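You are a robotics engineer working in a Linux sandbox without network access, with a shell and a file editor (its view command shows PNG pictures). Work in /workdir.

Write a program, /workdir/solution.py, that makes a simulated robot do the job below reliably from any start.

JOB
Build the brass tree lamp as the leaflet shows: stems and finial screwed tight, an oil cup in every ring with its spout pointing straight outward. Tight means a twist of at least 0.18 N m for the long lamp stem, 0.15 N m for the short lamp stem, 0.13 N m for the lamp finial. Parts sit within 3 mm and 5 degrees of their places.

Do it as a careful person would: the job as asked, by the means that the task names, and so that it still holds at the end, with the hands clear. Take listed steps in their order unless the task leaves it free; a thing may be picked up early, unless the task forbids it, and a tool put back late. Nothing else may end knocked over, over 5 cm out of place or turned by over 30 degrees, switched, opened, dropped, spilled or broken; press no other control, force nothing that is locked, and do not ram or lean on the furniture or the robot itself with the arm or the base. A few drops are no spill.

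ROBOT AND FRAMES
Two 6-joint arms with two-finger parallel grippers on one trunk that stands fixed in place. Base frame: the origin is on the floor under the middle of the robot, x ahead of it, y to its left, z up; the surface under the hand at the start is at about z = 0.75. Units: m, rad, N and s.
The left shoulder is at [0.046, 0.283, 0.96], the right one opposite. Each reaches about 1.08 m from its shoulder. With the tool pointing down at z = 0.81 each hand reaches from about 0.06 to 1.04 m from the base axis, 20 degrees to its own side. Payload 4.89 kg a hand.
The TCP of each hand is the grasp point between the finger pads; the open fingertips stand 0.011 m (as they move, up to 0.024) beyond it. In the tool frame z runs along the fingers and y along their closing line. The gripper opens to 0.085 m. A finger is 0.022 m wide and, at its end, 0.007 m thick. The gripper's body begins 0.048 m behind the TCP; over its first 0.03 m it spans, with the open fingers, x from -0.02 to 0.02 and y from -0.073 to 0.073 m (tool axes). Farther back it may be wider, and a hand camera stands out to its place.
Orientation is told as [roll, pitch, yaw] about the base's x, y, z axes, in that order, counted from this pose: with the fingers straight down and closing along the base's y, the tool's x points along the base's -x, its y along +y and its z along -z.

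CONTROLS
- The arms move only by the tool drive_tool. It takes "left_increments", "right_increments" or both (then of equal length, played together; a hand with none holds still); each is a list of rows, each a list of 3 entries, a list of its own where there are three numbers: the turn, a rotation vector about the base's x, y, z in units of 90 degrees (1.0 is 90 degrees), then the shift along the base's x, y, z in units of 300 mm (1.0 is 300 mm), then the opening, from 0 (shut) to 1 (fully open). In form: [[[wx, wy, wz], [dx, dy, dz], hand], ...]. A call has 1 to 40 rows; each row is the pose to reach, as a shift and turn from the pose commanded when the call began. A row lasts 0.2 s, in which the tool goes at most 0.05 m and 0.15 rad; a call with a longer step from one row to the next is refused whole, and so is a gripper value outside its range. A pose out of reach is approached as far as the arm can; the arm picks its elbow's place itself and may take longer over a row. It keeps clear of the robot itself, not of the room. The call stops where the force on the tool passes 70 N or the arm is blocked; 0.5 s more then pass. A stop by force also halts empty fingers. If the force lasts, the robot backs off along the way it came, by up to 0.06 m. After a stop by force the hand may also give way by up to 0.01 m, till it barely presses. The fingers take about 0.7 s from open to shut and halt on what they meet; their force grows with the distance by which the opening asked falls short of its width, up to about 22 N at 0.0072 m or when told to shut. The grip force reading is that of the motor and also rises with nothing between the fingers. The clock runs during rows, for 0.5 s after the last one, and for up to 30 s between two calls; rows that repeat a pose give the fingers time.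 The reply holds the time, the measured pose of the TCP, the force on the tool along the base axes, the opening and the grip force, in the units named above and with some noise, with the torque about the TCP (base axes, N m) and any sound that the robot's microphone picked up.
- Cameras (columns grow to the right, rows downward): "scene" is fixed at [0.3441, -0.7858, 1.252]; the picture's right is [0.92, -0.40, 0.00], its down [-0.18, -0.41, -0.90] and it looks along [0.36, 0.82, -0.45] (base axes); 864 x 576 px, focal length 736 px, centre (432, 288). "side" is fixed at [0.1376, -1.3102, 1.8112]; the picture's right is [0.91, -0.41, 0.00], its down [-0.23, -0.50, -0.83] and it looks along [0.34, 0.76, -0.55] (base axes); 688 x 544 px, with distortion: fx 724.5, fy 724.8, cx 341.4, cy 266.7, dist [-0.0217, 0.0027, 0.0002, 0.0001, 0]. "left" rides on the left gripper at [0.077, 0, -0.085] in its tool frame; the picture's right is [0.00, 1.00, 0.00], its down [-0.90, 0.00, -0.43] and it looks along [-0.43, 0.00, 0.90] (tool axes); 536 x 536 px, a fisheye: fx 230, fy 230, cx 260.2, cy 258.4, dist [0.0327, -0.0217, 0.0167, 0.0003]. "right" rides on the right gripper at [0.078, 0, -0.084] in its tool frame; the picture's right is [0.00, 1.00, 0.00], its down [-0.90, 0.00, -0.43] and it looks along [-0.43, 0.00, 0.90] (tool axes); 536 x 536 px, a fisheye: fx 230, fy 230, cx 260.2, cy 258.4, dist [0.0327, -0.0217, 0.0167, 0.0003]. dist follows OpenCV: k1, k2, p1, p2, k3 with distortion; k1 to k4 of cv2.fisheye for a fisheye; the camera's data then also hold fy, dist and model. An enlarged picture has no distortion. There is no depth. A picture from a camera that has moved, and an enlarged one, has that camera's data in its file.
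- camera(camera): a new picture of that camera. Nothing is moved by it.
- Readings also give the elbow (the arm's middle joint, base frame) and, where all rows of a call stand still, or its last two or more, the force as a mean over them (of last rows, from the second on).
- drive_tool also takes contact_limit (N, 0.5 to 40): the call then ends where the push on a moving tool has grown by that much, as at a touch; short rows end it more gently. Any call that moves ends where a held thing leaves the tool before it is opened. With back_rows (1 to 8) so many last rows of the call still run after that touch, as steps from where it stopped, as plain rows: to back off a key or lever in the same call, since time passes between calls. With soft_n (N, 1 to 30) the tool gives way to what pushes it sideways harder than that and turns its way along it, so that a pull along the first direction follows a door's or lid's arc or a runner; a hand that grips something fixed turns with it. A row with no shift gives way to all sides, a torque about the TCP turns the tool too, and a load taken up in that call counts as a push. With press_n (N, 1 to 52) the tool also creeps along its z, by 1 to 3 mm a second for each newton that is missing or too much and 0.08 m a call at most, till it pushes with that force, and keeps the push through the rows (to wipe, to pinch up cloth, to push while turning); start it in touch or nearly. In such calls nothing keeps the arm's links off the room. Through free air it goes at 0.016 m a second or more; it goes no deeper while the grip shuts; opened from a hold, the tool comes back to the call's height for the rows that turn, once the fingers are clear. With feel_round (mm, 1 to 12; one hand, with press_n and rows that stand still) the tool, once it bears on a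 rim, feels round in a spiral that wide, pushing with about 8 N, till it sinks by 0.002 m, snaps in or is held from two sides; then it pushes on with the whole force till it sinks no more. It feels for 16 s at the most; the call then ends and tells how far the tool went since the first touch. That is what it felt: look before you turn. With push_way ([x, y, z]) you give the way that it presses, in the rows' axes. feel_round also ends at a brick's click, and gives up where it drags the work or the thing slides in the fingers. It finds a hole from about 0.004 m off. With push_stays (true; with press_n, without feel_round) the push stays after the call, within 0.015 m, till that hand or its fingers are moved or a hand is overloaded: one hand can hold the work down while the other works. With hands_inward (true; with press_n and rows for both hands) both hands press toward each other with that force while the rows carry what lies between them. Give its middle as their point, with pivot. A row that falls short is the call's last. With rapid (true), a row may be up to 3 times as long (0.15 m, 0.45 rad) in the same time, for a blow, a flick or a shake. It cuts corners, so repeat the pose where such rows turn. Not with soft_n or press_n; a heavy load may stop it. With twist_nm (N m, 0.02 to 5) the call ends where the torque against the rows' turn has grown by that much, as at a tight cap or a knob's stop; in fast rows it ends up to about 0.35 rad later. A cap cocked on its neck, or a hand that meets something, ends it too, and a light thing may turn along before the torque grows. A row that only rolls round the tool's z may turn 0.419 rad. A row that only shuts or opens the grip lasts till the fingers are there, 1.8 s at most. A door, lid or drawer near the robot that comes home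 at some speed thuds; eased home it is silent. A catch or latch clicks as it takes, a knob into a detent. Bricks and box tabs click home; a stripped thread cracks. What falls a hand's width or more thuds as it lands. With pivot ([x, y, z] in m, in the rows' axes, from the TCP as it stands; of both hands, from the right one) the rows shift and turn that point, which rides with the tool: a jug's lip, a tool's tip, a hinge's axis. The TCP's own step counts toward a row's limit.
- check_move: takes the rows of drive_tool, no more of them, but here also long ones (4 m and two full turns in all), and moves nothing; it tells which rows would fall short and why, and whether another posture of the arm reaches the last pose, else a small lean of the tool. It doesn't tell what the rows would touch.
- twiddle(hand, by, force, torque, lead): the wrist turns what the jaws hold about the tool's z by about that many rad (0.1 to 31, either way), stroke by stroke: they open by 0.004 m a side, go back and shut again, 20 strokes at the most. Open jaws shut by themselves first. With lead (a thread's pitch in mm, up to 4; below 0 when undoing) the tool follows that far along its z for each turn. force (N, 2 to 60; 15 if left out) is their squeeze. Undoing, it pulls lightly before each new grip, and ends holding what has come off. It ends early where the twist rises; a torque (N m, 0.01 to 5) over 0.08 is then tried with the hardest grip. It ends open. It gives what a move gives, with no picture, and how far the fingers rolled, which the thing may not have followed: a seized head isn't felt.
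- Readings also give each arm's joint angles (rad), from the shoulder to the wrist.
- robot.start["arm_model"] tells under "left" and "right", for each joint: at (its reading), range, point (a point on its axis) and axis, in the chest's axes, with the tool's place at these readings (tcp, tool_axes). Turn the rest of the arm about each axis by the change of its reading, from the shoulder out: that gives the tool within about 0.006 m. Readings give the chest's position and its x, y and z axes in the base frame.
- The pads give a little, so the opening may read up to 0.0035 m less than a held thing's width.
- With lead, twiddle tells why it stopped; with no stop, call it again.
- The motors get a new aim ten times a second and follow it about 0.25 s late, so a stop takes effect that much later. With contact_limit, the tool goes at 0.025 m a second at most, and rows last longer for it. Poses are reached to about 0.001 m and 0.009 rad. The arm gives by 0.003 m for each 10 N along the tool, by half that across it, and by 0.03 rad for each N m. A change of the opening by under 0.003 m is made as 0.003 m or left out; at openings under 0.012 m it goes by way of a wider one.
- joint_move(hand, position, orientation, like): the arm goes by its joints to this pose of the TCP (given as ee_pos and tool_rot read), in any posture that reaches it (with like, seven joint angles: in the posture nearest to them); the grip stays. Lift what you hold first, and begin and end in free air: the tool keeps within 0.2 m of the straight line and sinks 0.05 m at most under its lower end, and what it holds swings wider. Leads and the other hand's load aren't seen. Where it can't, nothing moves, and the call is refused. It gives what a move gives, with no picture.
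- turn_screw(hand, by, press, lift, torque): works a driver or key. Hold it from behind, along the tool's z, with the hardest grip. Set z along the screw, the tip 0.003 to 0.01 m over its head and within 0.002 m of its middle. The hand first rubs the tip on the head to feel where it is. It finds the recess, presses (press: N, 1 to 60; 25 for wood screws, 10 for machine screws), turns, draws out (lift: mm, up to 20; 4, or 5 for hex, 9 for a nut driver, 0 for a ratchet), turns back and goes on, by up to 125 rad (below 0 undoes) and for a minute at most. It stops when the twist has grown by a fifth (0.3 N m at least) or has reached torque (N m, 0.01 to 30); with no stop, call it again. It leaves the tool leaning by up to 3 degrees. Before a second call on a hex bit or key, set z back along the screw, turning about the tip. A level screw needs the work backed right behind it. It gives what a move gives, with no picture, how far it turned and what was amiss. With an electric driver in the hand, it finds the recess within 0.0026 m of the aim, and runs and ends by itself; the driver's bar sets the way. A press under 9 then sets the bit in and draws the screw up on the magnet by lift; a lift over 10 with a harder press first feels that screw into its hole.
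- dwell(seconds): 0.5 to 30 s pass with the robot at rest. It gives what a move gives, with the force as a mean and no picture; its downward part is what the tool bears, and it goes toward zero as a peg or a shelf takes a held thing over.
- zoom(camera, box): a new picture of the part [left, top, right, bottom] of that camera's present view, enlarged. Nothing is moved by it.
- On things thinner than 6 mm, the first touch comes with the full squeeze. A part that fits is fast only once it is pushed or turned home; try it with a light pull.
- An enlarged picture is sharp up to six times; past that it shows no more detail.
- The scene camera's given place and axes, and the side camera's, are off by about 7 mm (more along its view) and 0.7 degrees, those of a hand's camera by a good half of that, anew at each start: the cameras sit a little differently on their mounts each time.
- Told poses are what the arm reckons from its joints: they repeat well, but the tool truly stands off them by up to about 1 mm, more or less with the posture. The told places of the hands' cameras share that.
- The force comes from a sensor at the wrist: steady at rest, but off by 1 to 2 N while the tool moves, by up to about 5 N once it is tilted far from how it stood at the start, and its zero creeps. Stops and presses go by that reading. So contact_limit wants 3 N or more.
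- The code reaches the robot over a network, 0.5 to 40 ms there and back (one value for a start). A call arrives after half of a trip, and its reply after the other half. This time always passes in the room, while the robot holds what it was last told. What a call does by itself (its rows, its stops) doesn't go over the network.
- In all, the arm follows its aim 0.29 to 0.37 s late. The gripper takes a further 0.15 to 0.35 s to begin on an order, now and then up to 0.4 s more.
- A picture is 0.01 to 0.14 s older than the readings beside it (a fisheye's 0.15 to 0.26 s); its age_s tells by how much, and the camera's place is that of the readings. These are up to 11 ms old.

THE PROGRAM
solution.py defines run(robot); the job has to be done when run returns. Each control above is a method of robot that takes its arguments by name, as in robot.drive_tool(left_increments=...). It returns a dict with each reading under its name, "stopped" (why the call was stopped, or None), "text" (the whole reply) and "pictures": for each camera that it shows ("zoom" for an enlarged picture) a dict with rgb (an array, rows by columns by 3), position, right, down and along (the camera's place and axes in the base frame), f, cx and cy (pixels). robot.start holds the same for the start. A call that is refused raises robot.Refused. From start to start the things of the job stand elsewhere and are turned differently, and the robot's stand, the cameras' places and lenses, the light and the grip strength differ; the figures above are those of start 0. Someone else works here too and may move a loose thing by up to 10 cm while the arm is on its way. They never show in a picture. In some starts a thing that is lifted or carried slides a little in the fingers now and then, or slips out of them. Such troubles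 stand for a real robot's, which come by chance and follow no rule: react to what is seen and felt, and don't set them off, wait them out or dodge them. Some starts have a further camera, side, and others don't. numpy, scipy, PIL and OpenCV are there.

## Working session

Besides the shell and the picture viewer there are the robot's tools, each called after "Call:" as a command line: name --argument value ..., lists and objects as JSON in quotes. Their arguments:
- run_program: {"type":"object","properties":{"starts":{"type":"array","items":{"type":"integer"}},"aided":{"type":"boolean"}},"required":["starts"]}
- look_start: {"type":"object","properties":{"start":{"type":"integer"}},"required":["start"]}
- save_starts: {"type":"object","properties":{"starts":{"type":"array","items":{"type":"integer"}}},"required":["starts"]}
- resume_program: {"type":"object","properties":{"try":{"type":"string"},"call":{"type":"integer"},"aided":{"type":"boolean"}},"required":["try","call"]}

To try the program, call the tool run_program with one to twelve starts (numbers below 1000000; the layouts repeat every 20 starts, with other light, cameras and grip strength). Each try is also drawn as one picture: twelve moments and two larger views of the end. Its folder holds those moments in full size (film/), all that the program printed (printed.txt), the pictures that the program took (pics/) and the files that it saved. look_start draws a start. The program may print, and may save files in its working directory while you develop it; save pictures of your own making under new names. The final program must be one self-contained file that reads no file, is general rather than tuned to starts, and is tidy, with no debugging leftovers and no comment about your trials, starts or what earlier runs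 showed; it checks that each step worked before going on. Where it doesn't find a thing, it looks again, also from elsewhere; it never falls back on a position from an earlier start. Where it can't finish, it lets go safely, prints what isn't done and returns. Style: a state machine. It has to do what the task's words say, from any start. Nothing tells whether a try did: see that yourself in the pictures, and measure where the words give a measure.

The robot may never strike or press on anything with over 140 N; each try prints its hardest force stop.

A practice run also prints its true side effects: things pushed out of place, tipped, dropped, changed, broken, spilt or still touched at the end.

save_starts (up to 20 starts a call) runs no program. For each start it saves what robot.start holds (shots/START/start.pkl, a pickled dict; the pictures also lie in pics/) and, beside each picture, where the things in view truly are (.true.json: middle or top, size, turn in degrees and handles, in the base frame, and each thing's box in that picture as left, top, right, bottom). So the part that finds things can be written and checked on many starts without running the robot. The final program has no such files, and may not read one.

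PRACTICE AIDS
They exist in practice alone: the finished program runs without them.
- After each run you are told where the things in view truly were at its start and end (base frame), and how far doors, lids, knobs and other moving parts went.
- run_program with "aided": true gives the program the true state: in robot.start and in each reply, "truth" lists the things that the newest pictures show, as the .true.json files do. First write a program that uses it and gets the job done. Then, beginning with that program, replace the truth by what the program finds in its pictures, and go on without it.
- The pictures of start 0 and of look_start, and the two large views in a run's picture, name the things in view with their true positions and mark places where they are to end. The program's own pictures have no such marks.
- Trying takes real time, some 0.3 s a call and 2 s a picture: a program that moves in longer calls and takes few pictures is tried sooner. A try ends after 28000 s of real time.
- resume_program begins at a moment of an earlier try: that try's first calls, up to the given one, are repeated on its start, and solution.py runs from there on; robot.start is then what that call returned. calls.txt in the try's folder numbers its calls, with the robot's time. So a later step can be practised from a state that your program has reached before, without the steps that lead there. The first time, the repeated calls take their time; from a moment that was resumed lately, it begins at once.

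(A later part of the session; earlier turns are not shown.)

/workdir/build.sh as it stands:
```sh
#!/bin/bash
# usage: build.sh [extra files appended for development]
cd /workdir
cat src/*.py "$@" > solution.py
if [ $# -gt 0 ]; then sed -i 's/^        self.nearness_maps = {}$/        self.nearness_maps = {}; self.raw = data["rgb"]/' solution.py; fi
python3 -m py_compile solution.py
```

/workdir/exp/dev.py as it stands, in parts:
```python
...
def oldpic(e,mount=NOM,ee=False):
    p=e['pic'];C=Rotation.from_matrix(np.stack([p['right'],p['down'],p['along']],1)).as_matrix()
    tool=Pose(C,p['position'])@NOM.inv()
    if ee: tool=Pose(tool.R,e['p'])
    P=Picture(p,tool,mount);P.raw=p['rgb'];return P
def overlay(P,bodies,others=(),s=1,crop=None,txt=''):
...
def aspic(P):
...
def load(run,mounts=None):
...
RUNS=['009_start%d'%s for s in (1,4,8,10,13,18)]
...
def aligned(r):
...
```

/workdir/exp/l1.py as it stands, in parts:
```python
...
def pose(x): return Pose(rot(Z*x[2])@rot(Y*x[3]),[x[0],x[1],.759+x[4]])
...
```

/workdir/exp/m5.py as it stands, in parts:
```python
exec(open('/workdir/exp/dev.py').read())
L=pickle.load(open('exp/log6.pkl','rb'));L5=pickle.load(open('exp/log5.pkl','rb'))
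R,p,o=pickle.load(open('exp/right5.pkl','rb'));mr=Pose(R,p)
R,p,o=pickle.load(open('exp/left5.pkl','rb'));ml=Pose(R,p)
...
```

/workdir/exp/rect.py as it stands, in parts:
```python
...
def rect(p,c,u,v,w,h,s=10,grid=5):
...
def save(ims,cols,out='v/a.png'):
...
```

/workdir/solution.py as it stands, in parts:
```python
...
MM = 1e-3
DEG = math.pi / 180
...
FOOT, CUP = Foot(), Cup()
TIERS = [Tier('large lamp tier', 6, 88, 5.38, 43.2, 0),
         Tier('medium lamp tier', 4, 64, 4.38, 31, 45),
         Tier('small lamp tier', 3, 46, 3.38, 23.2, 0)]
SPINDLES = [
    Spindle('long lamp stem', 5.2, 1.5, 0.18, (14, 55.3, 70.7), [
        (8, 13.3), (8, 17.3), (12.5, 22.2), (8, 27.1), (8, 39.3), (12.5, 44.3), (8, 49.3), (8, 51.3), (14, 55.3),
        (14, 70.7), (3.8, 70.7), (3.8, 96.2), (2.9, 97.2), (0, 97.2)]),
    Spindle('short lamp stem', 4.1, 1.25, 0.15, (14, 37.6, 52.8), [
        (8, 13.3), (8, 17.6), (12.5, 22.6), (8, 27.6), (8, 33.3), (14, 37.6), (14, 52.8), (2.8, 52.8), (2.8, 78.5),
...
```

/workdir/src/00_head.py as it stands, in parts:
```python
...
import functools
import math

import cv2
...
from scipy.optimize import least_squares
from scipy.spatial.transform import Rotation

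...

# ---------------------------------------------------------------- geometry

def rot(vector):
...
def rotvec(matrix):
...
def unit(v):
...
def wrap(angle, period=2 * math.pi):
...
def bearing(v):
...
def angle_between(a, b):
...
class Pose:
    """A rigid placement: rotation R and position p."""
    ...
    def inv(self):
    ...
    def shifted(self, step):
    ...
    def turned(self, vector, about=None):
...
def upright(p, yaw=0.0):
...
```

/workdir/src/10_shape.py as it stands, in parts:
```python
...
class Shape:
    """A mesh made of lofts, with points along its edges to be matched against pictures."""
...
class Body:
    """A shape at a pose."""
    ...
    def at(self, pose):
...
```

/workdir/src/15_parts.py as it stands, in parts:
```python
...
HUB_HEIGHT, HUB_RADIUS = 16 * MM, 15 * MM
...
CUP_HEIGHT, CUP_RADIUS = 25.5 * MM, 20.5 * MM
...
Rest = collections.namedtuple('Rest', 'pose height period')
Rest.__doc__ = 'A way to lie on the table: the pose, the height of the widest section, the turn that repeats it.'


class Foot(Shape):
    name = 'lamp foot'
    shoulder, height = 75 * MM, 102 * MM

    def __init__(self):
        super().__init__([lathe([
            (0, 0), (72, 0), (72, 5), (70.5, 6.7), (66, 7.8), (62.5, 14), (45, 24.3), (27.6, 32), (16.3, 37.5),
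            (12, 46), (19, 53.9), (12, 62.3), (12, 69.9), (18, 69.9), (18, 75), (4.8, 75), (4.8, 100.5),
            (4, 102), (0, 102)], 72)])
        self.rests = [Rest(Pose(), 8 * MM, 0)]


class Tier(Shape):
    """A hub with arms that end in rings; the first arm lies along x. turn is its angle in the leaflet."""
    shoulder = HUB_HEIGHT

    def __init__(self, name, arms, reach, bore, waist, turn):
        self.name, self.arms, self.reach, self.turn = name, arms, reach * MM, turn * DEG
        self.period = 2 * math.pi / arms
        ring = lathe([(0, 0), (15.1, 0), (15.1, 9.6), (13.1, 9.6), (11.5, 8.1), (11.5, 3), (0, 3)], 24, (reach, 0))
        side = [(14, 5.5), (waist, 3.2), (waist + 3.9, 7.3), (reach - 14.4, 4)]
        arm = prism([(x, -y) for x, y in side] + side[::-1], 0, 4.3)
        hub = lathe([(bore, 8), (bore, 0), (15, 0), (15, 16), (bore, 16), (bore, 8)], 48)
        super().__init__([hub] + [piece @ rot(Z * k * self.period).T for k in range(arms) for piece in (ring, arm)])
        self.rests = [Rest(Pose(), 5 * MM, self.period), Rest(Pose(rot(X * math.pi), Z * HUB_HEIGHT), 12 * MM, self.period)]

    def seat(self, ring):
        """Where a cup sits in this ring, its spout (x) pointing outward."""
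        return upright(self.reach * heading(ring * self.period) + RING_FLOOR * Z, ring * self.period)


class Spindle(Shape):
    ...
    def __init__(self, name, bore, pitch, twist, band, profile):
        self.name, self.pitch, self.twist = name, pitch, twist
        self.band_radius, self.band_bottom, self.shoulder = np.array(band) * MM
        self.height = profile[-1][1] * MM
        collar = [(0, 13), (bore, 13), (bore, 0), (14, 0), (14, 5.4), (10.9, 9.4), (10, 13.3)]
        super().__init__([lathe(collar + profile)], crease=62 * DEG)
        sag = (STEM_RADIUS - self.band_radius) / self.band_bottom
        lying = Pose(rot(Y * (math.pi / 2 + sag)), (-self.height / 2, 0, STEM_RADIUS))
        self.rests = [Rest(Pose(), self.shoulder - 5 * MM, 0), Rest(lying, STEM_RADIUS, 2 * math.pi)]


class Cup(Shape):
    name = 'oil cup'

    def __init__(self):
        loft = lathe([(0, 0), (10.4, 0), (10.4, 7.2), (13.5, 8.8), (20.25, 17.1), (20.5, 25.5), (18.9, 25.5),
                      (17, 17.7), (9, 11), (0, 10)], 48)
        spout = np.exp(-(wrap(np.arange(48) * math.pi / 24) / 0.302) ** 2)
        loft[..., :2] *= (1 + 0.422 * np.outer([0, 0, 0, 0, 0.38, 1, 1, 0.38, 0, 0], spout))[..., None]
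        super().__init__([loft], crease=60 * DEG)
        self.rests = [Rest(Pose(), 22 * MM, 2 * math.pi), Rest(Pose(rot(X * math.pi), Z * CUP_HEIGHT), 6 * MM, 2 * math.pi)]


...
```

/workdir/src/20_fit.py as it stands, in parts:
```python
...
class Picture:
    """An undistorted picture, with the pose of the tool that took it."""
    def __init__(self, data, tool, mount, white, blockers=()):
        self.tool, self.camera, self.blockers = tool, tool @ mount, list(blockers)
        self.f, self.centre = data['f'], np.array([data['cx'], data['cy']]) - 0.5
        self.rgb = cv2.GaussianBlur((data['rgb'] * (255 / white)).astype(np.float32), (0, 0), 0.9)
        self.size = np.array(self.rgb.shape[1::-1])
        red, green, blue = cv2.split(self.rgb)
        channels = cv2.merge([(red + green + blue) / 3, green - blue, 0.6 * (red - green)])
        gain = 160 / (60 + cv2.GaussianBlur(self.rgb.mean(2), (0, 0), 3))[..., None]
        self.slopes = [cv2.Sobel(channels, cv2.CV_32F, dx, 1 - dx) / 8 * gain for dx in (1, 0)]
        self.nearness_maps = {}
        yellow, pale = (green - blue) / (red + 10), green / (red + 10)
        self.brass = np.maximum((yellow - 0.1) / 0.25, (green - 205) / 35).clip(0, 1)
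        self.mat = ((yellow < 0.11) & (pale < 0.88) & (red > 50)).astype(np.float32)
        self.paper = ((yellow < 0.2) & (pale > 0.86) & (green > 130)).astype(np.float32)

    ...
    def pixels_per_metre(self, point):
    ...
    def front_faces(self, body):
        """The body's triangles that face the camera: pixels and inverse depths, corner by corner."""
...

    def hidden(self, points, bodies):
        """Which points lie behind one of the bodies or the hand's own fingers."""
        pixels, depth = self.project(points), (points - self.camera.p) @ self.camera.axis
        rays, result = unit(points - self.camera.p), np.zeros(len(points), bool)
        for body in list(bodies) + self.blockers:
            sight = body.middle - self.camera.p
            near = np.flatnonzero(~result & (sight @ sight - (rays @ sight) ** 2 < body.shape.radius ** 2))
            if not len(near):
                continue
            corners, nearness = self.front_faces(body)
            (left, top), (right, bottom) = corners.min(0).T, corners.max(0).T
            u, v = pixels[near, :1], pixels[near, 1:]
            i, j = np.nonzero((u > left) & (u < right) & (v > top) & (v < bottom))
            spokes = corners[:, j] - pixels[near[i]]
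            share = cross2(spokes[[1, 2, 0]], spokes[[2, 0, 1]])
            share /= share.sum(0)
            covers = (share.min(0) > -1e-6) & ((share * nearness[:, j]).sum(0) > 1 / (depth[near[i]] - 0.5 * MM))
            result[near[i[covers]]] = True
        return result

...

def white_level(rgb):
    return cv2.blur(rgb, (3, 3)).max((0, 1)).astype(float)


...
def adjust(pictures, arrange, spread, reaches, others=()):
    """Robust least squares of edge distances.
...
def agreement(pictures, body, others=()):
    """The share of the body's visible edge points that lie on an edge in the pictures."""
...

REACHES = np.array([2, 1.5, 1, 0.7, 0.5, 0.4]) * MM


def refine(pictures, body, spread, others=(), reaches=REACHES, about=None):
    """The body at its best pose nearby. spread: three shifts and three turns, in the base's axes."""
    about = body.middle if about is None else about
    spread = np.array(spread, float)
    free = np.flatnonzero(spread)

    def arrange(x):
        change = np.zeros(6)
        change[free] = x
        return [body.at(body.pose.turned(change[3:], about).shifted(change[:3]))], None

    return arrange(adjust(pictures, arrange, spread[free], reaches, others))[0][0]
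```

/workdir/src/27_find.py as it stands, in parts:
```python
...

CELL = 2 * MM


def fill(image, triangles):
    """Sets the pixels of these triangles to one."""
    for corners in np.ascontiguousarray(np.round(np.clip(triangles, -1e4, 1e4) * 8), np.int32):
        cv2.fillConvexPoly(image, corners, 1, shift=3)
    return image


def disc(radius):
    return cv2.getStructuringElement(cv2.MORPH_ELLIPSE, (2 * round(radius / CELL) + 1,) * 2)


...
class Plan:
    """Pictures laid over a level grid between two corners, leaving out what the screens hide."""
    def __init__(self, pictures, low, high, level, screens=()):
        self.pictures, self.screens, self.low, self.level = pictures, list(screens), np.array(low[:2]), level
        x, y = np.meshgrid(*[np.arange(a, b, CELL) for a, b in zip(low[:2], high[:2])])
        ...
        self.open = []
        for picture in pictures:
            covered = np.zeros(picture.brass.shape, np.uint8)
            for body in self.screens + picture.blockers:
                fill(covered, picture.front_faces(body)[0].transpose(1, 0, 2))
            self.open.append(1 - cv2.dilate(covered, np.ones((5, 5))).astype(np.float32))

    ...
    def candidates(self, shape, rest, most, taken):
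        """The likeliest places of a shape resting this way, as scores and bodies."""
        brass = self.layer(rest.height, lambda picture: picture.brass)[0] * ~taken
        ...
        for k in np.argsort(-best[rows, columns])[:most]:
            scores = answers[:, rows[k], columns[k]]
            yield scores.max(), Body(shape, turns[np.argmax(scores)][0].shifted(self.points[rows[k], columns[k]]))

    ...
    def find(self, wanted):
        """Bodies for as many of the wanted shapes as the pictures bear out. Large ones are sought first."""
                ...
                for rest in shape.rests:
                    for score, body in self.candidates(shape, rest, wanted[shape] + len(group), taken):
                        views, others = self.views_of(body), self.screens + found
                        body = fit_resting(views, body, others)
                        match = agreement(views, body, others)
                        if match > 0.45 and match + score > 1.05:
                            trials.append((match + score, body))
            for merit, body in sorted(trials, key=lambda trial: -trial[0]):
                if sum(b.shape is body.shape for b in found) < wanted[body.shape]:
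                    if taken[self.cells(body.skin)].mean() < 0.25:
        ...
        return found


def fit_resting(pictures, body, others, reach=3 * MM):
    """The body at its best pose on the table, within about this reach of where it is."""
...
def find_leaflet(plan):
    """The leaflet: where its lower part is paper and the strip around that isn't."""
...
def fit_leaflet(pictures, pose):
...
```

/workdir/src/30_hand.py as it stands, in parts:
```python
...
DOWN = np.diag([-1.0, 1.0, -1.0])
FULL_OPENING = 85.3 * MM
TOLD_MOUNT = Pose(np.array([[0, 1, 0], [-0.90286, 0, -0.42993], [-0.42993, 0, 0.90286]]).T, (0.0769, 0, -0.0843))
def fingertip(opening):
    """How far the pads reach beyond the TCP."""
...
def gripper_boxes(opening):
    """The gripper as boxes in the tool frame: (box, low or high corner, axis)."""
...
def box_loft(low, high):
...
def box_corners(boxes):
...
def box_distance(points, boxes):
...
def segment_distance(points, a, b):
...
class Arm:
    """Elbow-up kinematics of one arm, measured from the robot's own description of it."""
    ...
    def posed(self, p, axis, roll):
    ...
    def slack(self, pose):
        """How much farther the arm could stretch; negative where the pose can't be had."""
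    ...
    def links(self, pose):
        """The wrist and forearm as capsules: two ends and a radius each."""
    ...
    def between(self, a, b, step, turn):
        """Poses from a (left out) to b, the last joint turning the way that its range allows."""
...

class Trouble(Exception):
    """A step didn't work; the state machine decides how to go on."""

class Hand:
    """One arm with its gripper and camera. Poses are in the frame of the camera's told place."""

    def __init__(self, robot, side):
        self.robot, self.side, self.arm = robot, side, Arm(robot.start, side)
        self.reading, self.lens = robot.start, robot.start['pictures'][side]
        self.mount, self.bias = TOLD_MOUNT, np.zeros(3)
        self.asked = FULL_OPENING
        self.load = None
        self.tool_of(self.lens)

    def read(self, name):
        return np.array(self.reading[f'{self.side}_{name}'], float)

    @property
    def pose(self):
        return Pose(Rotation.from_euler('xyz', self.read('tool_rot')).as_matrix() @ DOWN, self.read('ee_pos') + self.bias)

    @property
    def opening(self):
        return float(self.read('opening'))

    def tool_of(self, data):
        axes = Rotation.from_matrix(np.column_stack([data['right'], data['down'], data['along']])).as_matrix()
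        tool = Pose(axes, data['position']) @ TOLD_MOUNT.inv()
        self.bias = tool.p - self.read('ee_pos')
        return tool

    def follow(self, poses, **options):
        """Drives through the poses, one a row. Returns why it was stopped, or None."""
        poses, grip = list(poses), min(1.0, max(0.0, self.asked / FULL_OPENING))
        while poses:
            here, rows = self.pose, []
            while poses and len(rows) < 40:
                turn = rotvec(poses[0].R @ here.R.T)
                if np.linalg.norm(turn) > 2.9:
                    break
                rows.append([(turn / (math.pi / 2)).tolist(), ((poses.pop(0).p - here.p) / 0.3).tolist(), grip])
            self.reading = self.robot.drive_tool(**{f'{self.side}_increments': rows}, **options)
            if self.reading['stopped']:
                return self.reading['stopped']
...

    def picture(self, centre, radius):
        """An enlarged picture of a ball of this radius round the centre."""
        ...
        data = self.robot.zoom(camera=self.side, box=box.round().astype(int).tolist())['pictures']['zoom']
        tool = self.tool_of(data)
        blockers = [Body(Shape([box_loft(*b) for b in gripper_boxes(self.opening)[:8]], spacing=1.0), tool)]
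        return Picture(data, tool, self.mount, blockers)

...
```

View /workdir/v/a.png

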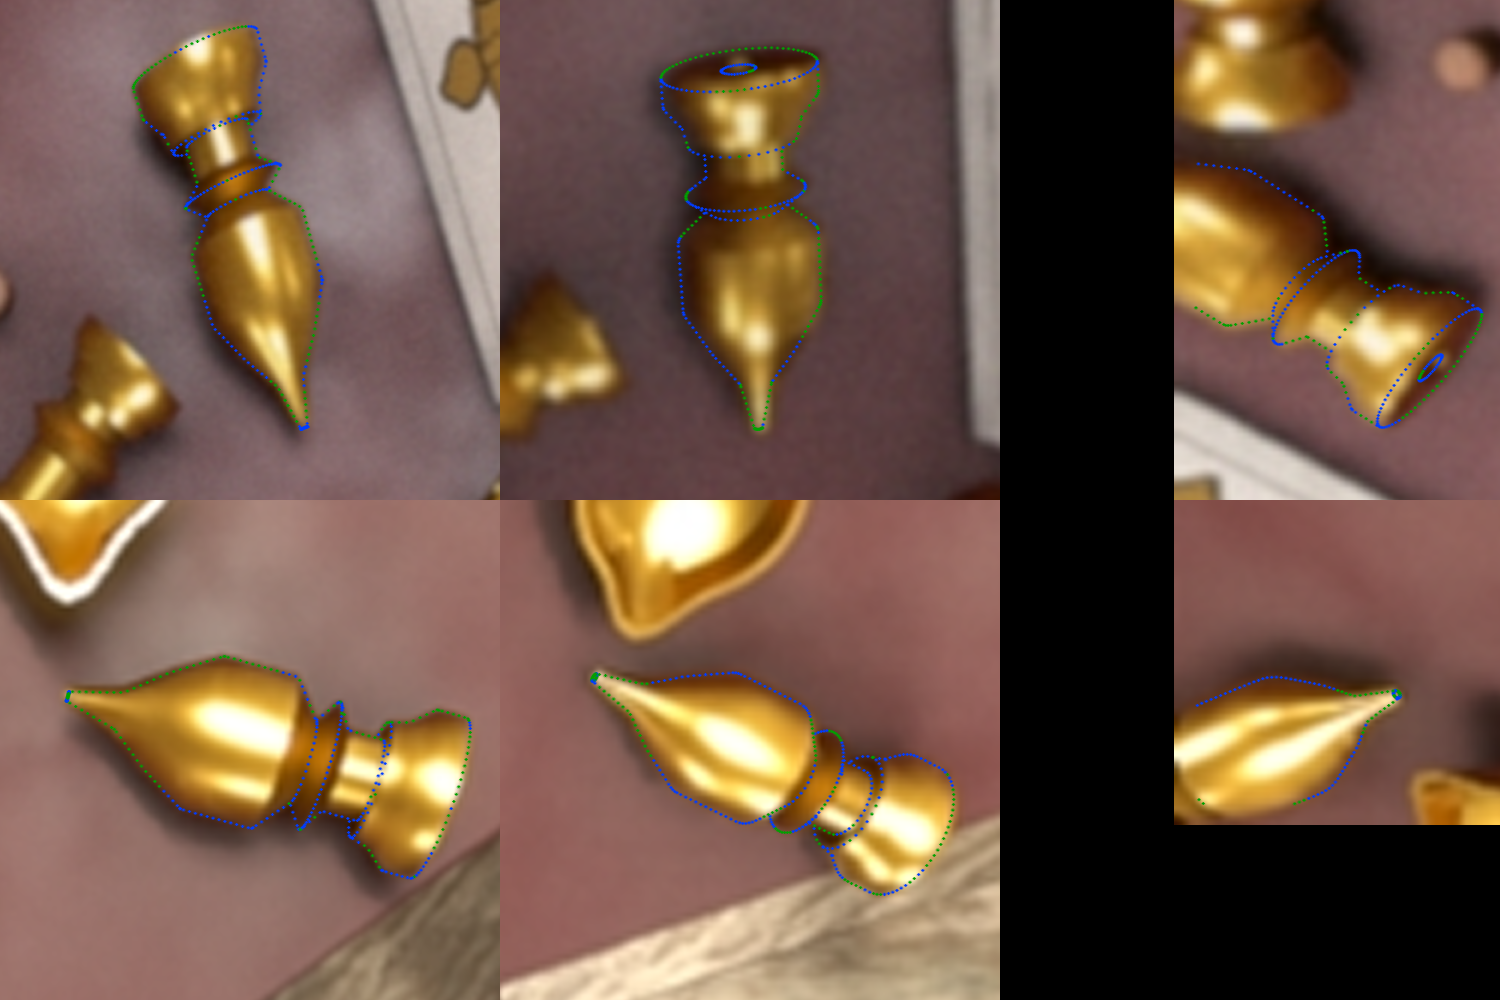

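```bash
cd /workdir && python3 - <<'E'
s=open('src/27_find.py').read()
a=s.index("def fill(");b=s.index("def disc(")
fill=s[a:b];s=s[:a]+s[b:]
s=s.replace('''            covered = np.zeros(picture.brass.shape, np.uint8)
            for body in self.screens + picture.blockers:
                fill(covered, picture.front_faces(body)[0].transpose(1, 0, 2))
''','''            covered = picture.silhouette(self.screens + picture.blockers)
''')
s=s.replace('''                        match = agreement(views, body, others)
                        if match > 0.45 and match + score > 1.05:
                            trials.append((match + score, body))
''','''                        trials.append((merit(views, body, others), body))
''').replace("for score, body in self.candidates","for body in self.candidates").replace('''            for merit, body in sorted(trials, key=lambda trial: -trial[0]):
                if sum(''','''            for worth, body in sorted(trials, key=lambda trial: -trial[0]):
                if worth > BELIEVABLE and sum(''').replace('''            scores = answers[:, rows[k], columns[k]]
            yield scores.max(), Body(shape, turns[np.argmax(scores)][0].shifted(self.points[rows[k], columns[k]]))''','''            pose = turns[np.argmax(answers[:, rows[k], columns[k]])][0]
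            yield Body(shape, pose.shifted(self.points[rows[k], columns[k]]))''').replace("resting this way, as scores and bodies.","resting this way.").replace("CELL = 2 * MM\n","CELL = 2 * MM\nBELIEVABLE = 0.58\n")
open('src/27_find.py','w').write(s)
s=open('src/20_fit.py').read()
s=s.replace("def white_level(rgb):",fill+"def white_level(rgb):")
s=s.replace("    def hidden(self, points, bodies):",'''    def silhouette(self, bodies):
        """A mask of the pixels that these bodies cover."""
        mask = np.zeros(self.brass.shape, np.uint8)
        for body in bodies:
            if body not in self.silhouettes:
                self.silhouettes[body] = fill(np.zeros_like(mask), self.front_faces(body)[0].transpose(1, 0, 2)) > 0
            mask[self.silhouettes[body]] = 1
        return mask

    def hidden(self, points, bodies):''').replace("        self.nearness_maps = {}\n","        self.nearness_maps, self.silhouettes = {}, {}\n")
s=s.replace("REACHES = np.array",'''def likeness(pictures, body, others=()):
    """The correlation of the body's silhouette with what is brass in and just around it."""
    model, seen = [], []
    for picture in pictures:
        inside = picture.silhouette([body])
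        near = cv2.distanceTransform(1 - inside, cv2.DIST_L2, 3) < 6 * MM * picture.pixels_per_metre(body.middle)
        near &= picture.silhouette([*others, *picture.blockers]) == 0
        model, seen = np.r_[model, inside[near]], np.r_[seen, picture.brass[near]]
    return np.corrcoef(model, seen)[0, 1] if len(model) > 100 and model.std() * seen.std() > 0 else 0.0


def merit(pictures, body, others=()):
    return (agreement(pictures, body, others) + likeness(pictures, body, others)) / 2


REACHES = np.array''')
open('src/20_fit.py','w').write(s)
s=open('build.sh').read()
s=s.replace("s/^        self.nearness_maps = {}$/        self.nearness_maps = {}; self.raw = data[\"rgb\"]/","s/^        self.nearness_maps, self.silhouettes = {}, {}$/&; self.raw = data[\"rgb\"]/")
open('build.sh','w').write(s)
s=open('exp/dev.py').read()
s=s.replace("P=Picture(p,tool,mount);","P=Picture(p,tool,mount,np.full(3,255.));")
open('exp/dev.py','w').write(s)
E
cat > exp/f2.py <<'E'
exec(open('/workdir/exp/dev.py').read())
for r in RUNS:
    D,T=load(r);t=time.time()
    plan=Plan(D['left']['wide']+D['right']['wide'],(.4,-.65),(1.15,.65),.75)
    lf=find_leaflet(plan)
    D,f=aligned(r);pics=D['left']['survey']+D['right']['survey'];t=time.time()
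    lf=fit_leaflet(pics+D['left']['wide']+D['right']['wide'],upright([*lf.pose.p[:2],f[2]],lf.pose.yaw))
    foot=Body(FOOT,upright(f))
    plan=Plan(pics,(.45,-.55),(1.12,.6),f[2],[lf,foot])
    import builtins
    log=[];m0=globals().get('m0',merit)
    def merit(V,b,o):
        a,l=agreement(V,b,o),likeness(V,b,o);log.append((a,l,b));return (a+l)/2
    found=plan.find(PARTS-collections.Counter([FOOT]))
    print(r,lf.pose.p,round(lf.pose.yaw,3),len(found),'%.1fs'%(time.time()-t))
    for S in TIERS+[CUP]+SPINDLES:
        L=sorted([e for e in log if e[2].shape is S],key=lambda e:-e[0]-e[1]);n=PARTS[S]
        print('   ',S.name,[('*' if b in found else '')+'%.2f/%.2f t%d'%(a,l,b.pose.tilt/DEG) for a,l,b in L[n-1:n+2]])
E
python3 exp/f2.py; sed -n 1,40p exp/m5.py
```

```text
009_start1 [0.9   0.044 0.759] 0.01 19 13.1s
    large lamp tier ['*0.71/0.87 t0', '0.46/0.68 t180']
    medium lamp tier ['*0.71/0.84 t0', '0.50/0.76 t180']
    small lamp tier ['*0.70/0.89 t0', '0.55/0.79 t180', '0.20/0.41 t0']
    oil cup ['*0.62/0.77 t0', '0.42/0.62 t180', '0.39/0.64 t180']
    long lamp stem ['*0.48/0.88 t89', '0.36/0.69 t0', '0.24/0.67 t89']
    short lamp stem ['*0.77/0.84 t0', '0.34/0.75 t89', '0.27/0.69 t89']
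    lamp finial ['*0.59/0.91 t91', '0.37/0.74 t0', '0.21/0.66 t91']
009_start4 [ 0.952 -0.054  0.759] -0.0 19 12.6s
    large lamp tier ['*0.69/0.86 t0', '0.44/0.69 t180']
    medium lamp tier ['*0.68/0.85 t0', '0.50/0.76 t180']
    small lamp tier ['*0.72/0.87 t0', '0.53/0.79 t180', '0.20/0.38 t0']
    oil cup ['*0.60/0.80 t0', '0.36/0.60 t180', '0.31/0.55 t180']
    long lamp stem ['*0.52/0.87 t89', '0.27/0.68 t89', '0.26/0.60 t89']
    short lamp stem ['*0.58/0.91 t89', '0.33/0.68 t89', '0.28/0.67 t89']
    lamp finial ['*0.33/0.89 t91', '0.35/0.82 t91', '0.28/0.67 t91']
009_start8 [ 0.952 -0.005  0.759] -0.001 19 12.1s
    large lamp tier ['*0.72/0.83 t0', '0.40/0.68 t180']
    medium lamp tier ['*0.74/0.79 t0', '0.48/0.70 t180']
    small lamp tier ['*0.71/0.82 t0', '0.56/0.75 t180', '0.20/0.38 t0']
    oil cup ['*0.55/0.75 t0', '0.39/0.62 t180', '0.41/0.51 t180']
    long lamp stem ['*0.40/0.86 t89', '0.22/0.66 t89', '0.23/0.61 t89']
    short lamp stem ['*0.45/0.84 t89', '0.30/0.73 t89', '0.25/0.76 t89']
    lamp finial ['*0.34/0.87 t91', '0.29/0.78 t91', '0.21/0.63 t91']
009_start10 [1.003 0.044 0.761] 0.003 19 13.8s
    large lamp tier ['*0.73/0.84 t0', '0.43/0.68 t180']
    medium lamp tier ['*0.75/0.82 t0', '0.52/0.67 t180']
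    small lamp tier ['*0.73/0.79 t0', '0.56/0.70 t180', '0.21/0.37 t0']
    oil cup ['*0.60/0.86 t0', '0.35/0.66 t180', '0.36/0.63 t180']
    long lamp stem ['*0.48/0.88 t89', '0.26/0.69 t89', '0.22/0.66 t89']
    short lamp stem ['*0.52/0.86 t89', '0.33/0.76 t89', '0.32/0.71 t0']
    lamp finial ['*0.74/0.83 t0', '0.31/0.76 t91', '0.21/0.67 t91']
009_start13 [0.9   0.043 0.759] 0.001 19 14.4s
    large lamp tier ['*0.71/0.85 t0', '0.44/0.69 t180']
    medium lamp tier ['*0.72/0.83 t0', '0.50/0.75 t180']
    small lamp tier ['*0.70/0.88 t0', '0.56/0.82 t180', '0.19/0.47 t0']
    oil cup ['*0.59/0.71 t0', '0.38/0.66 t180', '0.37/0.62 t180']
    long lamp stem ['*0.62/0.91 t89', '0.27/0.73 t89', '0.23/0.64 t89']
    short lamp stem ['*0.48/0.86 t89', '0.41/0.76 t89', '0.28/0.75 t89']
    lamp finial ['*0.50/0.89 t91', '0.34/0.79 t91', '0.19/0.71 t91']
009_start18 [ 0.952 -0.005  0.759] 0.005 19 13.9s
    large lamp tier ['*0.68/0.76 t0', '0.41/0.67 t180']
    medium lamp tier ['*0.71/0.79 t0', '0.46/0.71 t180']
    small lamp tier ['*0.69/0.78 t0', '0.53/0.73 t180', '0.19/0.38 t0']
    oil cup ['*0.70/0.88 t0', '0.36/0.61 t180', '0.44/0.46 t180']
    long lamp stem ['*0.45/0.85 t89', '0.49/0.72 t0', '0.25/0.75 t89']
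    short lamp stem ['*0.86/0.91 t0', '0.33/0.73 t89', '0.30/0.76 t89']
    lamp finial ['*0.49/0.90 t91', '0.44/0.76 t0', '0.24/0.69 t91']
exec(open('/workdir/exp/dev.py').read())
L=pickle.load(open('exp/log6.pkl','rb'));L5=pickle.load(open('exp/log5.pkl','rb'))
R,p,o=pickle.load(open('exp/right5.pkl','rb'));mr=Pose(R,p)
R,p,o=pickle.load(open('exp/left5.pkl','rb'));ml=Pose(R,p)
def pics(tag,h='right',LL=L): return [oldpic(e,mr if h=='right' else ml) for e in LL[h] if e['tag'] in tag]
def lying(base,a): return Pose(swing(Z,heading(a)),base)
ims=[]
def fitprof(P,prof,pose,spread,sides=36,show=(0,)):
    prof=np.array(prof,float)
    S=Shape([lathe(prof,sides)],crease=36*DEG)
    b=Body(S,pose)
    b=search(P,b,[pose.turned(Z*a*DEG,b.middle) for a in range(-6,7,2)],lattice([X,Y],6*MM,1*MM),1*MM)
    b=refine(P,b,spread)
    free=np.ones(prof.shape,bool);free[prof[:,0]==0,0]=False;free[prof[:,1]==0,1]=False
    sp=np.array(spread)+1e-9
    def arrange(x):
        q=prof.copy();q[free]+=x[6:]
        arrange.q=q
        return [Body(morph(S,[lathe(q,sides)]),b.pose.turned(x[3:6],b.middle).shifted(x[:3]))],None
    x=adjust(P,arrange,list(sp)+[.8]*free.sum(),list(REACHES[1:])+[.4*MM]*3)
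    bb=arrange(x)[0][0]
    print([tuple(v) for v in arrange.q.round(1).tolist()],bb.pose.p,bb.pose.tilt/DEG,[round(agreement([p],bb),2) for p in P])
    for i in show: ims.append(overlay(P[i],[bb]))
base=[(0,13),(5,13),(5,0),(14,0),(14,5.5),(11,9.5),(10,13.5)]
sp=[.005,.005,.002,.03,.03,.05]
a=-33.5*DEG;u=heading(a)
fitprof(pics(['long']),base+[(8,13.5),(8,18),(12.4,22.5),(8,27.5),(8,40),(12.4,44.7),(8,49.5),(8,51.5),(14,55.5),(14,71.5),(3.8,71.5),(3.8,96.5),(3,97.5),(0,97.5)],lying(np.array([.812,.0165,.7743])-u*.046-np.cross(Z,u)*.0045,a),sp,show=(2,))
a=67*DEG;u=heading(a)
fitprof(pics(['short']),[(0,13),(4,13),(4,0)]+base[3:]+[(8,13.5),(8,18),(12.4,22.5),(8,27.5),(8,33.5),(14,37.5),(14,53.5),(2.8,53.5),(2.8,78.5),(2,79.5),(0,79.5)],lying(np.array([.914,-.2175,.7743])-u*.042-np.cross(Z,u)*.002,a-2.5*DEG),sp,show=(3,))
a=181*DEG;u=heading(a)
fitprof(pics(['finial']),[(0,13),(3,13),(3,0)]+base[3:]+[(7,13.5),(7,20.5),(11,24),(7,27),(13,32),(13,46),(8,55),(3,62),(0.8,72),(0,72)],lying(np.array([.897,-.2705,.7743])-u*.035+np.cross(Z,u)*.0058,a+3.5*DEG),sp,show=(2,))
P=pics(['foot','neck'])
fitprof(P,[(0,0),(72,0),(72,4),(70,6),(66,7),(60,15),(45,27),(28,35),(16,40),(12,45),(19,52),(12,62),(12,68),(18,68),(18,74),(4.8,74),(4.8,100),(4,101),(0,101)],upright([.6713,.05,.7603]),[.005,.005,.0003,0,0,0],72,show=(0,1,2))
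# tiers
def tier(n,R,hole,q):
    hr,hh,ro,rc,ri,rh,rch,rf,a0,a1,x1,a2,x2,a3,top=q
    lofts=[lathe([(hole,0),(hr,0),(hr,hh),(hole,hh),(hole,0)],48)]
    for k in range(n):
        T=rot(Z*2*math.pi*k/n)
        lofts.append(lathe([(0,0),(ro,0),(ro,rh),(rc,rh),(ri,rch),(ri,rf),(0,rf)],24,(R,0))@T.T)
```

```bash
cd /workdir && cat > exp/m6.py <<'E'
exec(open('/workdir/exp/dev.py').read())
L=pickle.load(open('exp/log6.pkl','rb'))
R,p,o=pickle.load(open('exp/right5.pkl','rb'));mr=Pose(R,p)
ims=[]
for tag,S,c in (('finial',SPINDLES[2],(.897,-.27)),('short',SPINDLES[1],(.914,-.2175))):
    V=[oldpic(e,mr) for e in L['right'] if e['tag']==tag];c=np.array(c)
    plan=Plan(V,c-.06,c+.06,.7603)
    b=next(plan.candidates(S,S.rests[1],1,np.zeros(plan.points.shape[:2],bool)));b=fit_resting(V,b,[]);b=refine(V,b,[.002]*3+[.03]*3)
    print([round(agreement([P],b),2) for P in V],[round(likeness([P],b),2) for P in V],b.pose.p,b.pose.tilt/DEG)
    P=min(V,key=lambda P:abs(unit(P.camera.p-b.middle)@b.pose.axis));side=unit(np.cross(b.pose.axis,P.camera.p-b.middle))
    ims+=[rect.rect(aspic(P),b.pose([0,0,.02]),side,b.pose.axis,40,44,12,5)[:528,:480],overlay(P,[b])]
rect.save(ims,4)
E
python3 exp/m6.py
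```

```text
[np.float64(0.61), np.float64(0.73), np.float64(0.75), np.float64(0.79)] [np.float64(0.94), np.float64(0.95), np.float64(0.93), np.float64(0.92)] [ 0.932 -0.275  0.774] 91.43421813191495
[np.float64(0.57), np.float64(0.56), np.float64(0.65), np.float64(0.58)] [np.float64(0.83), np.float64(0.93), np.float64(0.88), np.float64(0.84)] [ 0.899 -0.256  0.774] 89.97320039572573
```

View /workdir/v/a.png

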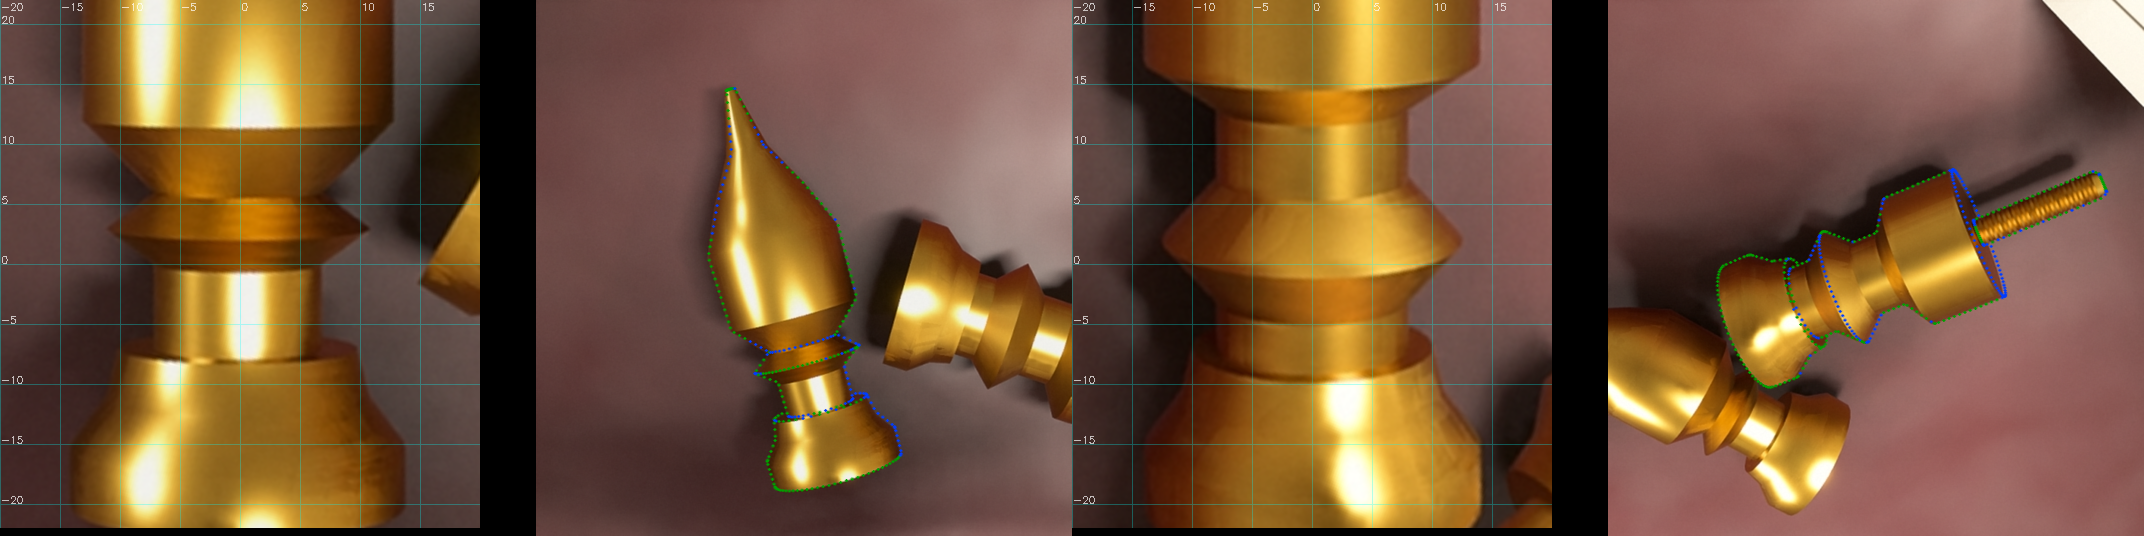

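```bash
cd /workdir && python3 - <<'E'
s=open('src/30_hand.py').read()
a=s.index("class Trouble(Exception):");b=s.index("class Hand:")
trouble=s[a:b]
s=s[:a]+'''class Hand:
    """One arm with its gripper and camera. Poses are in the frame in which the cameras place things."""

    def __init__(self, robot, side):
        self.robot, self.side, self.arm = robot, side, Arm(robot.start, side)
        self.reading, self.lens = robot.start, robot.start['pictures'][side]
        self.white = white_level(self.lens['rgb'])
        self.mount, self.offset, self.bias = TOLD_MOUNT, np.zeros(3), np.zeros(3)
        self.asked = FULL_OPENING
        self.load = None
        self.tool_of(self.lens)

    def read(self, name):
        return np.array(self.reading[f'{self.side}_{name}'], float)

    @property
    def pose(self):
        R = Rotation.from_euler('xyz', self.read('tool_rot')).as_matrix() @ DOWN
        return Pose(R, self.read('ee_pos') + self.bias + self.offset)

    @property
    def opening(self):
        return float(self.read('opening'))

    @property
    def held(self):
        """The load where it is now; load itself is told in the tool's frame."""
        return self.load.at(self.pose @ self.load.pose)

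    @property
    def gripping(self):
        return self.asked == 0 and self.opening > 4 * MM

    def tool_of(self, data):
        axes = Rotation.from_matrix(np.column_stack([data['right'], data['down'], data['along']])).as_matrix()
        tool = Pose(axes, data['position']) @ TOLD_MOUNT.inv()
        self.bias = tool.p - self.read('ee_pos')
        return tool.shifted(self.offset)

    def call(self, control, **arguments):
        try:
            self.reading = getattr(self.robot, control)(**arguments)
        except self.robot.Refused as refusal:
            raise Trouble(f'{control} was refused: {refusal}')
        return self.reading['stopped']

    def follow(self, poses, **options):
        """Drives through the poses, one a row. Returns why it ended early, or None."""
        poses, grip = list(poses), self.asked / FULL_OPENING
        while poses:
            here, rows = self.pose, []
            while poses and len(rows) < 40 and np.linalg.norm(turn := rotvec(poses[0].R @ here.R.T)) < 2.9:
                last = poses.pop(0)
                rows.append([(turn / (math.pi / 2)).tolist(), ((last.p - here.p) / 0.3).tolist(), grip])
            if stopped := self.call('drive_tool', **{f'{self.side}_increments': rows}, **options):
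                return stopped
            if np.linalg.norm(self.pose.p - last.p) > 6 * MM and 'press_n' not in options:
                return 'the arm fell short'
        return None

    def rows_through(self, goals, step, turn=0.13):
        """Rows along straight legs to the goals, easing in at the start and out at the end."""
        poses = [self.pose]
        for goal in goals:
            poses += self.arm.between(poses[-1], goal, step / 4, turn / 4)
        ramp = [1, 2, 3] if len(poses) > 12 else [1] * min(2, (len(poses) - 1) // 2)
        first, last = np.cumsum(ramp, dtype=int), len(poses) - 1 - np.cumsum([0] + ramp)[::-1]
        start = first[-1] if ramp else 0
        middle = np.linspace(start, last[0], math.ceil((last[0] - start) / 4) + 1).round().astype(int)
        return [poses[i] for i in sorted({*first, *middle, *last} - {0})]

    def move(self, *goals, step=0.04, **options):
        if stopped := self.follow(self.rows_through(goals, step) + [goals[-1]] * 3, **options):
            raise Trouble(f'the {self.side} hand was stopped: {stopped}')

    def settle(self, goal, **options):
        """Goes to a goal nearby and takes out what is left of the error."""
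        for _ in range(3):
            self.move(goal, step=0.015, **options)
            if np.linalg.norm(self.pose.p - goal.p) < 0.25 * MM:
                break

    def feel_to(self, goal, step, limit=4.0):
        """Goes straight to the goal unless it touches something first. Returns whether it did."""
        return bool(self.follow(self.arm.between(self.pose, goal, step, 0.03) + [goal], contact_limit=limit))

    def set_opening(self, opening):
        self.asked = min(opening, FULL_OPENING)
        self.follow([self.pose] * 4)

    def wait(self, seconds=0.5):
        self.call('dwell', seconds=seconds)

'''+s[s.index("    def picture(self, centre, radius):"):]
s=s.replace('''        tool = self.tool_of(data)
        blockers = [Body(Shape([box_loft(*b) for b in gripper_boxes(self.opening)[:8]], spacing=1.0), tool)]
        return Picture(data, tool, self.mount, blockers)''','''        tool, self.white = self.tool_of(data), np.maximum(self.white, white_level(data['rgb']))
        fingers = Shape([box_loft(*box) for box in gripper_boxes(self.opening)[:8]], spacing=1.0)
        return Picture(data, tool, self.mount, self.white, [Body(fingers, tool)])''')
open('src/30_hand.py','w').write(s)
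s=open('src/00_head.py').read()
s=s.replace("# ---------------------------------------------------------------- geometry",trouble+"# ---------------------------------------------------------------- geometry")
s=s.replace("import math\n","import itertools\nimport math\n")
open('src/00_head.py','w').write(s)

s=open('src/20_fit.py').read()
a=s.index("def refine(")
s=s[:a]+'''def refine(pictures, body, spread, others=(), reaches=REACHES, about=None, axes=np.eye(3)):
    """The body at its best pose nearby. spread: three shifts and three turns along these axes."""
    about = body.middle if about is None else about
    spread = np.array(spread, float)
    free = np.flatnonzero(spread)

    def arrange(x):
        change = np.zeros(6)
        change[free] = x
        return [body.at(body.pose.turned(axes @ change[3:], about).shifted(axes @ change[:3]))], None

    return arrange(adjust(pictures, arrange, spread[free], reaches, others))[0][0]
'''
open('src/20_fit.py','w').write(s)

s=open('src/15_parts.py').read()
s=s.replace('''

class Foot(Shape):''','''
Hold = collections.namedtuple('Hold', 'height width depth')
Hold.__doc__ = 'Where the fingers close: the height on the axis, the width there, how far the pads reach past it.'


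class Foot(Shape):''').replace("repeats it.'\n\n","repeats it.'\n")
s=s.replace("    shoulder, height = 75 * MM, 102 * MM\n","    shoulder, height = 75 * MM, 102 * MM\n    hold = Hold(54 * MM, 38 * MM, 6 * MM)\n")
s=s.replace("    shoulder = HUB_HEIGHT\n","    height, hold = HUB_HEIGHT, Hold(11 * MM, 2 * HUB_RADIUS, 4.5 * MM)\n")
s=s.replace("        self.height = profile[-1][1] * MM\n","        self.height = profile[-1][1] * MM\n        self.hold = Hold((self.band_bottom + self.shoulder) / 2, 2 * self.band_radius, 9 * MM)\n")
s=s.replace("    name = 'oil cup'\n","    name, height, hold = 'oil cup', CUP_HEIGHT, Hold(21 * MM, 2 * CUP_RADIUS, 7 * MM)\n")
open('src/15_parts.py','w').write(s)
E
cat > src/40_bench.py <<'E'


# ---------------------------------------------------------------- the table, the lamp, and room to move

Step = collections.namedtuple('Step', 'shape level ring')
FOOT_STEP = Step(FOOT, -1, 0)
STEPS = [step for level, tier in enumerate(TIERS) for step in (
    Step(tier, level, 0), Step(SPINDLES[level], level, 0), *(Step(CUP, level, k) for k in range(tier.arms)))]
TRAVEL_GAP = 15 * MM


def describe(step):
    return f'oil cup {step.ring + 1} of the {TIERS[step.level].name}' if step.shape is CUP else step.shape.name


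class Lamp(dict):
    """The parts that are on the lamp, by their steps."""

    @property
    def foot(self):
        return self[FOOT_STEP]

    def tier(self, level):
        return self[Step(TIERS[level], level, 0)]

    def shoulder(self, level):
        """The point of the axis on which the tier of this level rests."""
        return self.foot.pose.p + Z * (FOOT.shoulder + sum(HUB_HEIGHT + s.shoulder for s in SPINDLES[:level]))

    def stud_top(self, level):
        below = [FOOT, *SPINDLES][level]
        return self.shoulder(level) + Z * (below.height - below.shoulder)

    def place(self, step):
        """Where the part of this step belongs."""
        if step.shape is CUP:
            return self.tier(step.level).pose @ TIERS[step.level].seat(step.ring)
        if step.shape in SPINDLES:
            return upright(self.shoulder(step.level) + Z * HUB_HEIGHT)
        return upright(self.shoulder(step.level), step.shape.turn + (self.tier(0).pose.yaw if step.level else 0))

    def places(self, step):
        """The poses that do for this step, as the part looks the same in them."""
        place = self.place(step)
        count = 1 if step.shape is CUP else step.shape.arms if step.shape in TIERS else 12
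        return [place.turned(Z * k * 2 * math.pi / count) for k in range(count)]

    def moved(self, shift, turn=0.0, from_level=0):
        """The lamp shifted, and its parts from this level up turned about the axis."""
        axis = self.foot.pose.p
        return Lamp({step: body.at(body.pose.turned(Z * turn * (step.level >= from_level), axis).shifted(shift))
                     for step, body in self.items()})


class Bench:
    """What is known to be on the table."""

    def __init__(self, level):
        self.level, self.unseen = level, 0.12
        self.leaflet = self.mat = None
        self.lamp, self.loose = Lamp(), []
        self.bare, self.specks = np.zeros((0, 3)), np.zeros((0, 3))

    def bodies(self, without=None):
        return [b for b in (self.leaflet, *self.lamp.values(), *self.loose) if b and b is not without]

    def points(self, without=None):
        return np.concatenate([self.specks] + [body.skin for body in self.bodies(without)])

    def replace(self, old, new=None):
        self.loose = [body for body in self.loose if body is not old] + ([new] if new else [])
        return new

    def free_spots(self, radius, without=None):
        """Bare places on the mat with nothing within this radius."""
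        points = self.points(without)
        return self.bare[cKDTree(points[:, :2]).query(self.bare[:, :2])[0] > radius]


class Room:
    """How near a hand, its arm and its load would come to what is on the table."""

    def __init__(self, bench, arm, opening, load=None, without=None):
        self.arm, self.load, self.floor = arm, load, bench.level + bench.unseen
        self.points, self.boxes = bench.points(without), gripper_boxes(opening)
        self.coarse, self.corners = self.points[::15], box_corners(self.boxes)
        self.tree = cKDTree(self.points)

    def near(self, pose, boxes):
        low, high = boxes[:, 0].min(0), boxes[:, 1].max(0)
        around = self.tree.query_ball_point(pose((low + high) / 2), np.linalg.norm(high - low) / 2 + 2 * TRAVEL_GAP)
        local = pose.inv()(self.points[around])
        return box_distance(local[((local > low - 2 * TRAVEL_GAP) & (local < high + 2 * TRAVEL_GAP)).all(1)], boxes)

    def gap(self, pose):
        """The least distance, told up to twice the travel gap; negative where the arm doesn't reach."""
        if self.arm.slack(pose) < 0:
            return -1.0
        gaps = [2 * TRAVEL_GAP, pose(self.corners)[:, 2].min() - self.floor, self.near(pose, self.boxes)]
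        for a, b, radius in self.arm.links(pose):
            gaps.append(min(segment_distance(self.coarse, a, b), a[2] - self.floor, b[2] - self.floor) - radius - 0.01)
        if self.load:
            vertices, place = self.load.shape.vertices, pose @ self.load.pose
            gaps += [place(vertices)[:, 2].min() - self.floor, self.near(place, np.array([[vertices.min(0), vertices.max(0)]]))]
        return min(gaps)

    def passes(self, a, b, gap):
        poses = self.arm.between(a, b, 12 * MM, 0.1)
        return all(self.gap(pose) >= gap for pose in poses[2::4] + poses[::4] + poses[1::2])

    def raised(self, pose, height):
        """The pose lifted to this height, and drawn toward the shoulder if the reach asks for that."""
        roll, p = self.arm.roll(pose), np.array([*pose.p[:2], max(height, pose.p[2])])
        for _ in range(30):
            lifted = self.arm.posed(p, pose.axis, roll)
            if self.arm.slack(lifted) >= min(0.01, self.arm.slack(pose)) - 1e-6:
                break
            p = p + 5 * MM * unit((self.arm.base - p) * [1, 1, 0])
        return lifted

    def route(self, start, goal):
        """The legs of a low, short and clear way to the goal."""
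        least = [min(TRAVEL_GAP, self.gap(pose) - 1 * MM) for pose in (start, goal)]
        if least[1] < -2 * MM:
            raise Trouble('there is no room for the hand at its goal')
        options = itertools.product(np.arange(0, 0.42, 0.03), (0, 0.08, 0.16, 0.26))
        for rise, detour in sorted(options, key=lambda option: 2 * option[0] + option[1]):
            height = min(start.p[2], goal.p[2]) + rise
            first, last = self.raised(start, height), self.raised(goal, height)
            across = self.arm.between(first, last, 0.02, 0.1)
            middle = across[len(across) // 2]
            middle = self.arm.posed(middle.p - X * detour, middle.axis, self.arm.roll(middle))
            stations = [first, middle, last] if detour else [first, last]
            gap = min(least) if np.linalg.norm(first.p - last.p) < 0.03 and min(least) > 2 * MM else TRAVEL_GAP
            if (all(self.passes(a, b, gap) for a, b in itertools.pairwise(stations))
                    and self.passes(start, first, least[0]) and self.passes(last, goal, least[1])):
                return stations + [goal]
        raise Trouble('no clear way was found for the hand')


# ---------------------------------------------------------------- grips

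Grip = collections.namedtuple('Grip', 'tool opening')
Grip.__doc__ = "The tool's pose in the part's frame, and the opening with which the fingers come and go."
HOVER = 60 * MM


def grips(body, along_axis=False):
    """Ways to take a body, as costs and grips. along_axis leaves only those from straight above."""
    shape, hold, standing = body.shape, body.shape.hold, body.pose.tilt < 20 * DEG
    if standing:
        turns = np.arange(0, 360, 10) * DEG
        pitches = np.array([0] if along_axis else [0, 15, -15, 30, -30, 45, -45]) * DEG
    else:
        level = bearing(body.pose.R.T @ np.cross(Z, body.pose.axis)) - math.pi / 2
        turns = level + np.array([0, 10, -10, 20, -20, 180, 190, 170, 200, 160]) * DEG
        pitches = np.arange(-180, 180, 7.5) * DEG
    for turn, pitch in itertools.product(turns, pitches):
        R = rot(Z * turn) @ rot(Y * pitch) @ DOWN
        lean, slope = angle_between(body.pose.R @ R[:, 2], -Z), abs((body.pose.R @ R[:, 1])[2])
        askew = abs(wrap(turn, math.pi)) if shape is CUP else 0
        if lean > 56 * DEG or askew > 41 * DEG:
            continue
        depth = hold.depth if standing else 4 * MM
        tool = Pose(R, Z * hold.height - R[:, 2] * (fingertip(hold.width) - depth))
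        cost = 2 * slope + askew + (2 * lean if standing else abs(lean - 40 * DEG))
        for spare in (14 * MM, 7 * MM):
            yield cost + 0.4 * (spare < 10 * MM), Grip(tool, hold.width + spare)


def backed_off(tool, distance=HOVER):
    return tool.shifted(-distance * tool.axis)


def comes_in(room, tool, gap):
    """Whether the hand can go along its axis to this pose, from a place where it can travel."""
    return (room.arm.slack(tool) > 5 * MM and room.gap(tool) >= gap and room.gap(backed_off(tool)) >= 8 * MM
            and room.passes(backed_off(tool), tool, gap))
E
sed -i 's/^from scipy.spatial.transform import Rotation/from scipy.spatial import cKDTree\nfrom scipy.spatial.transform import Rotation/' src/00_head.py; python3 --version
```

```text
Python 3.13.15
```

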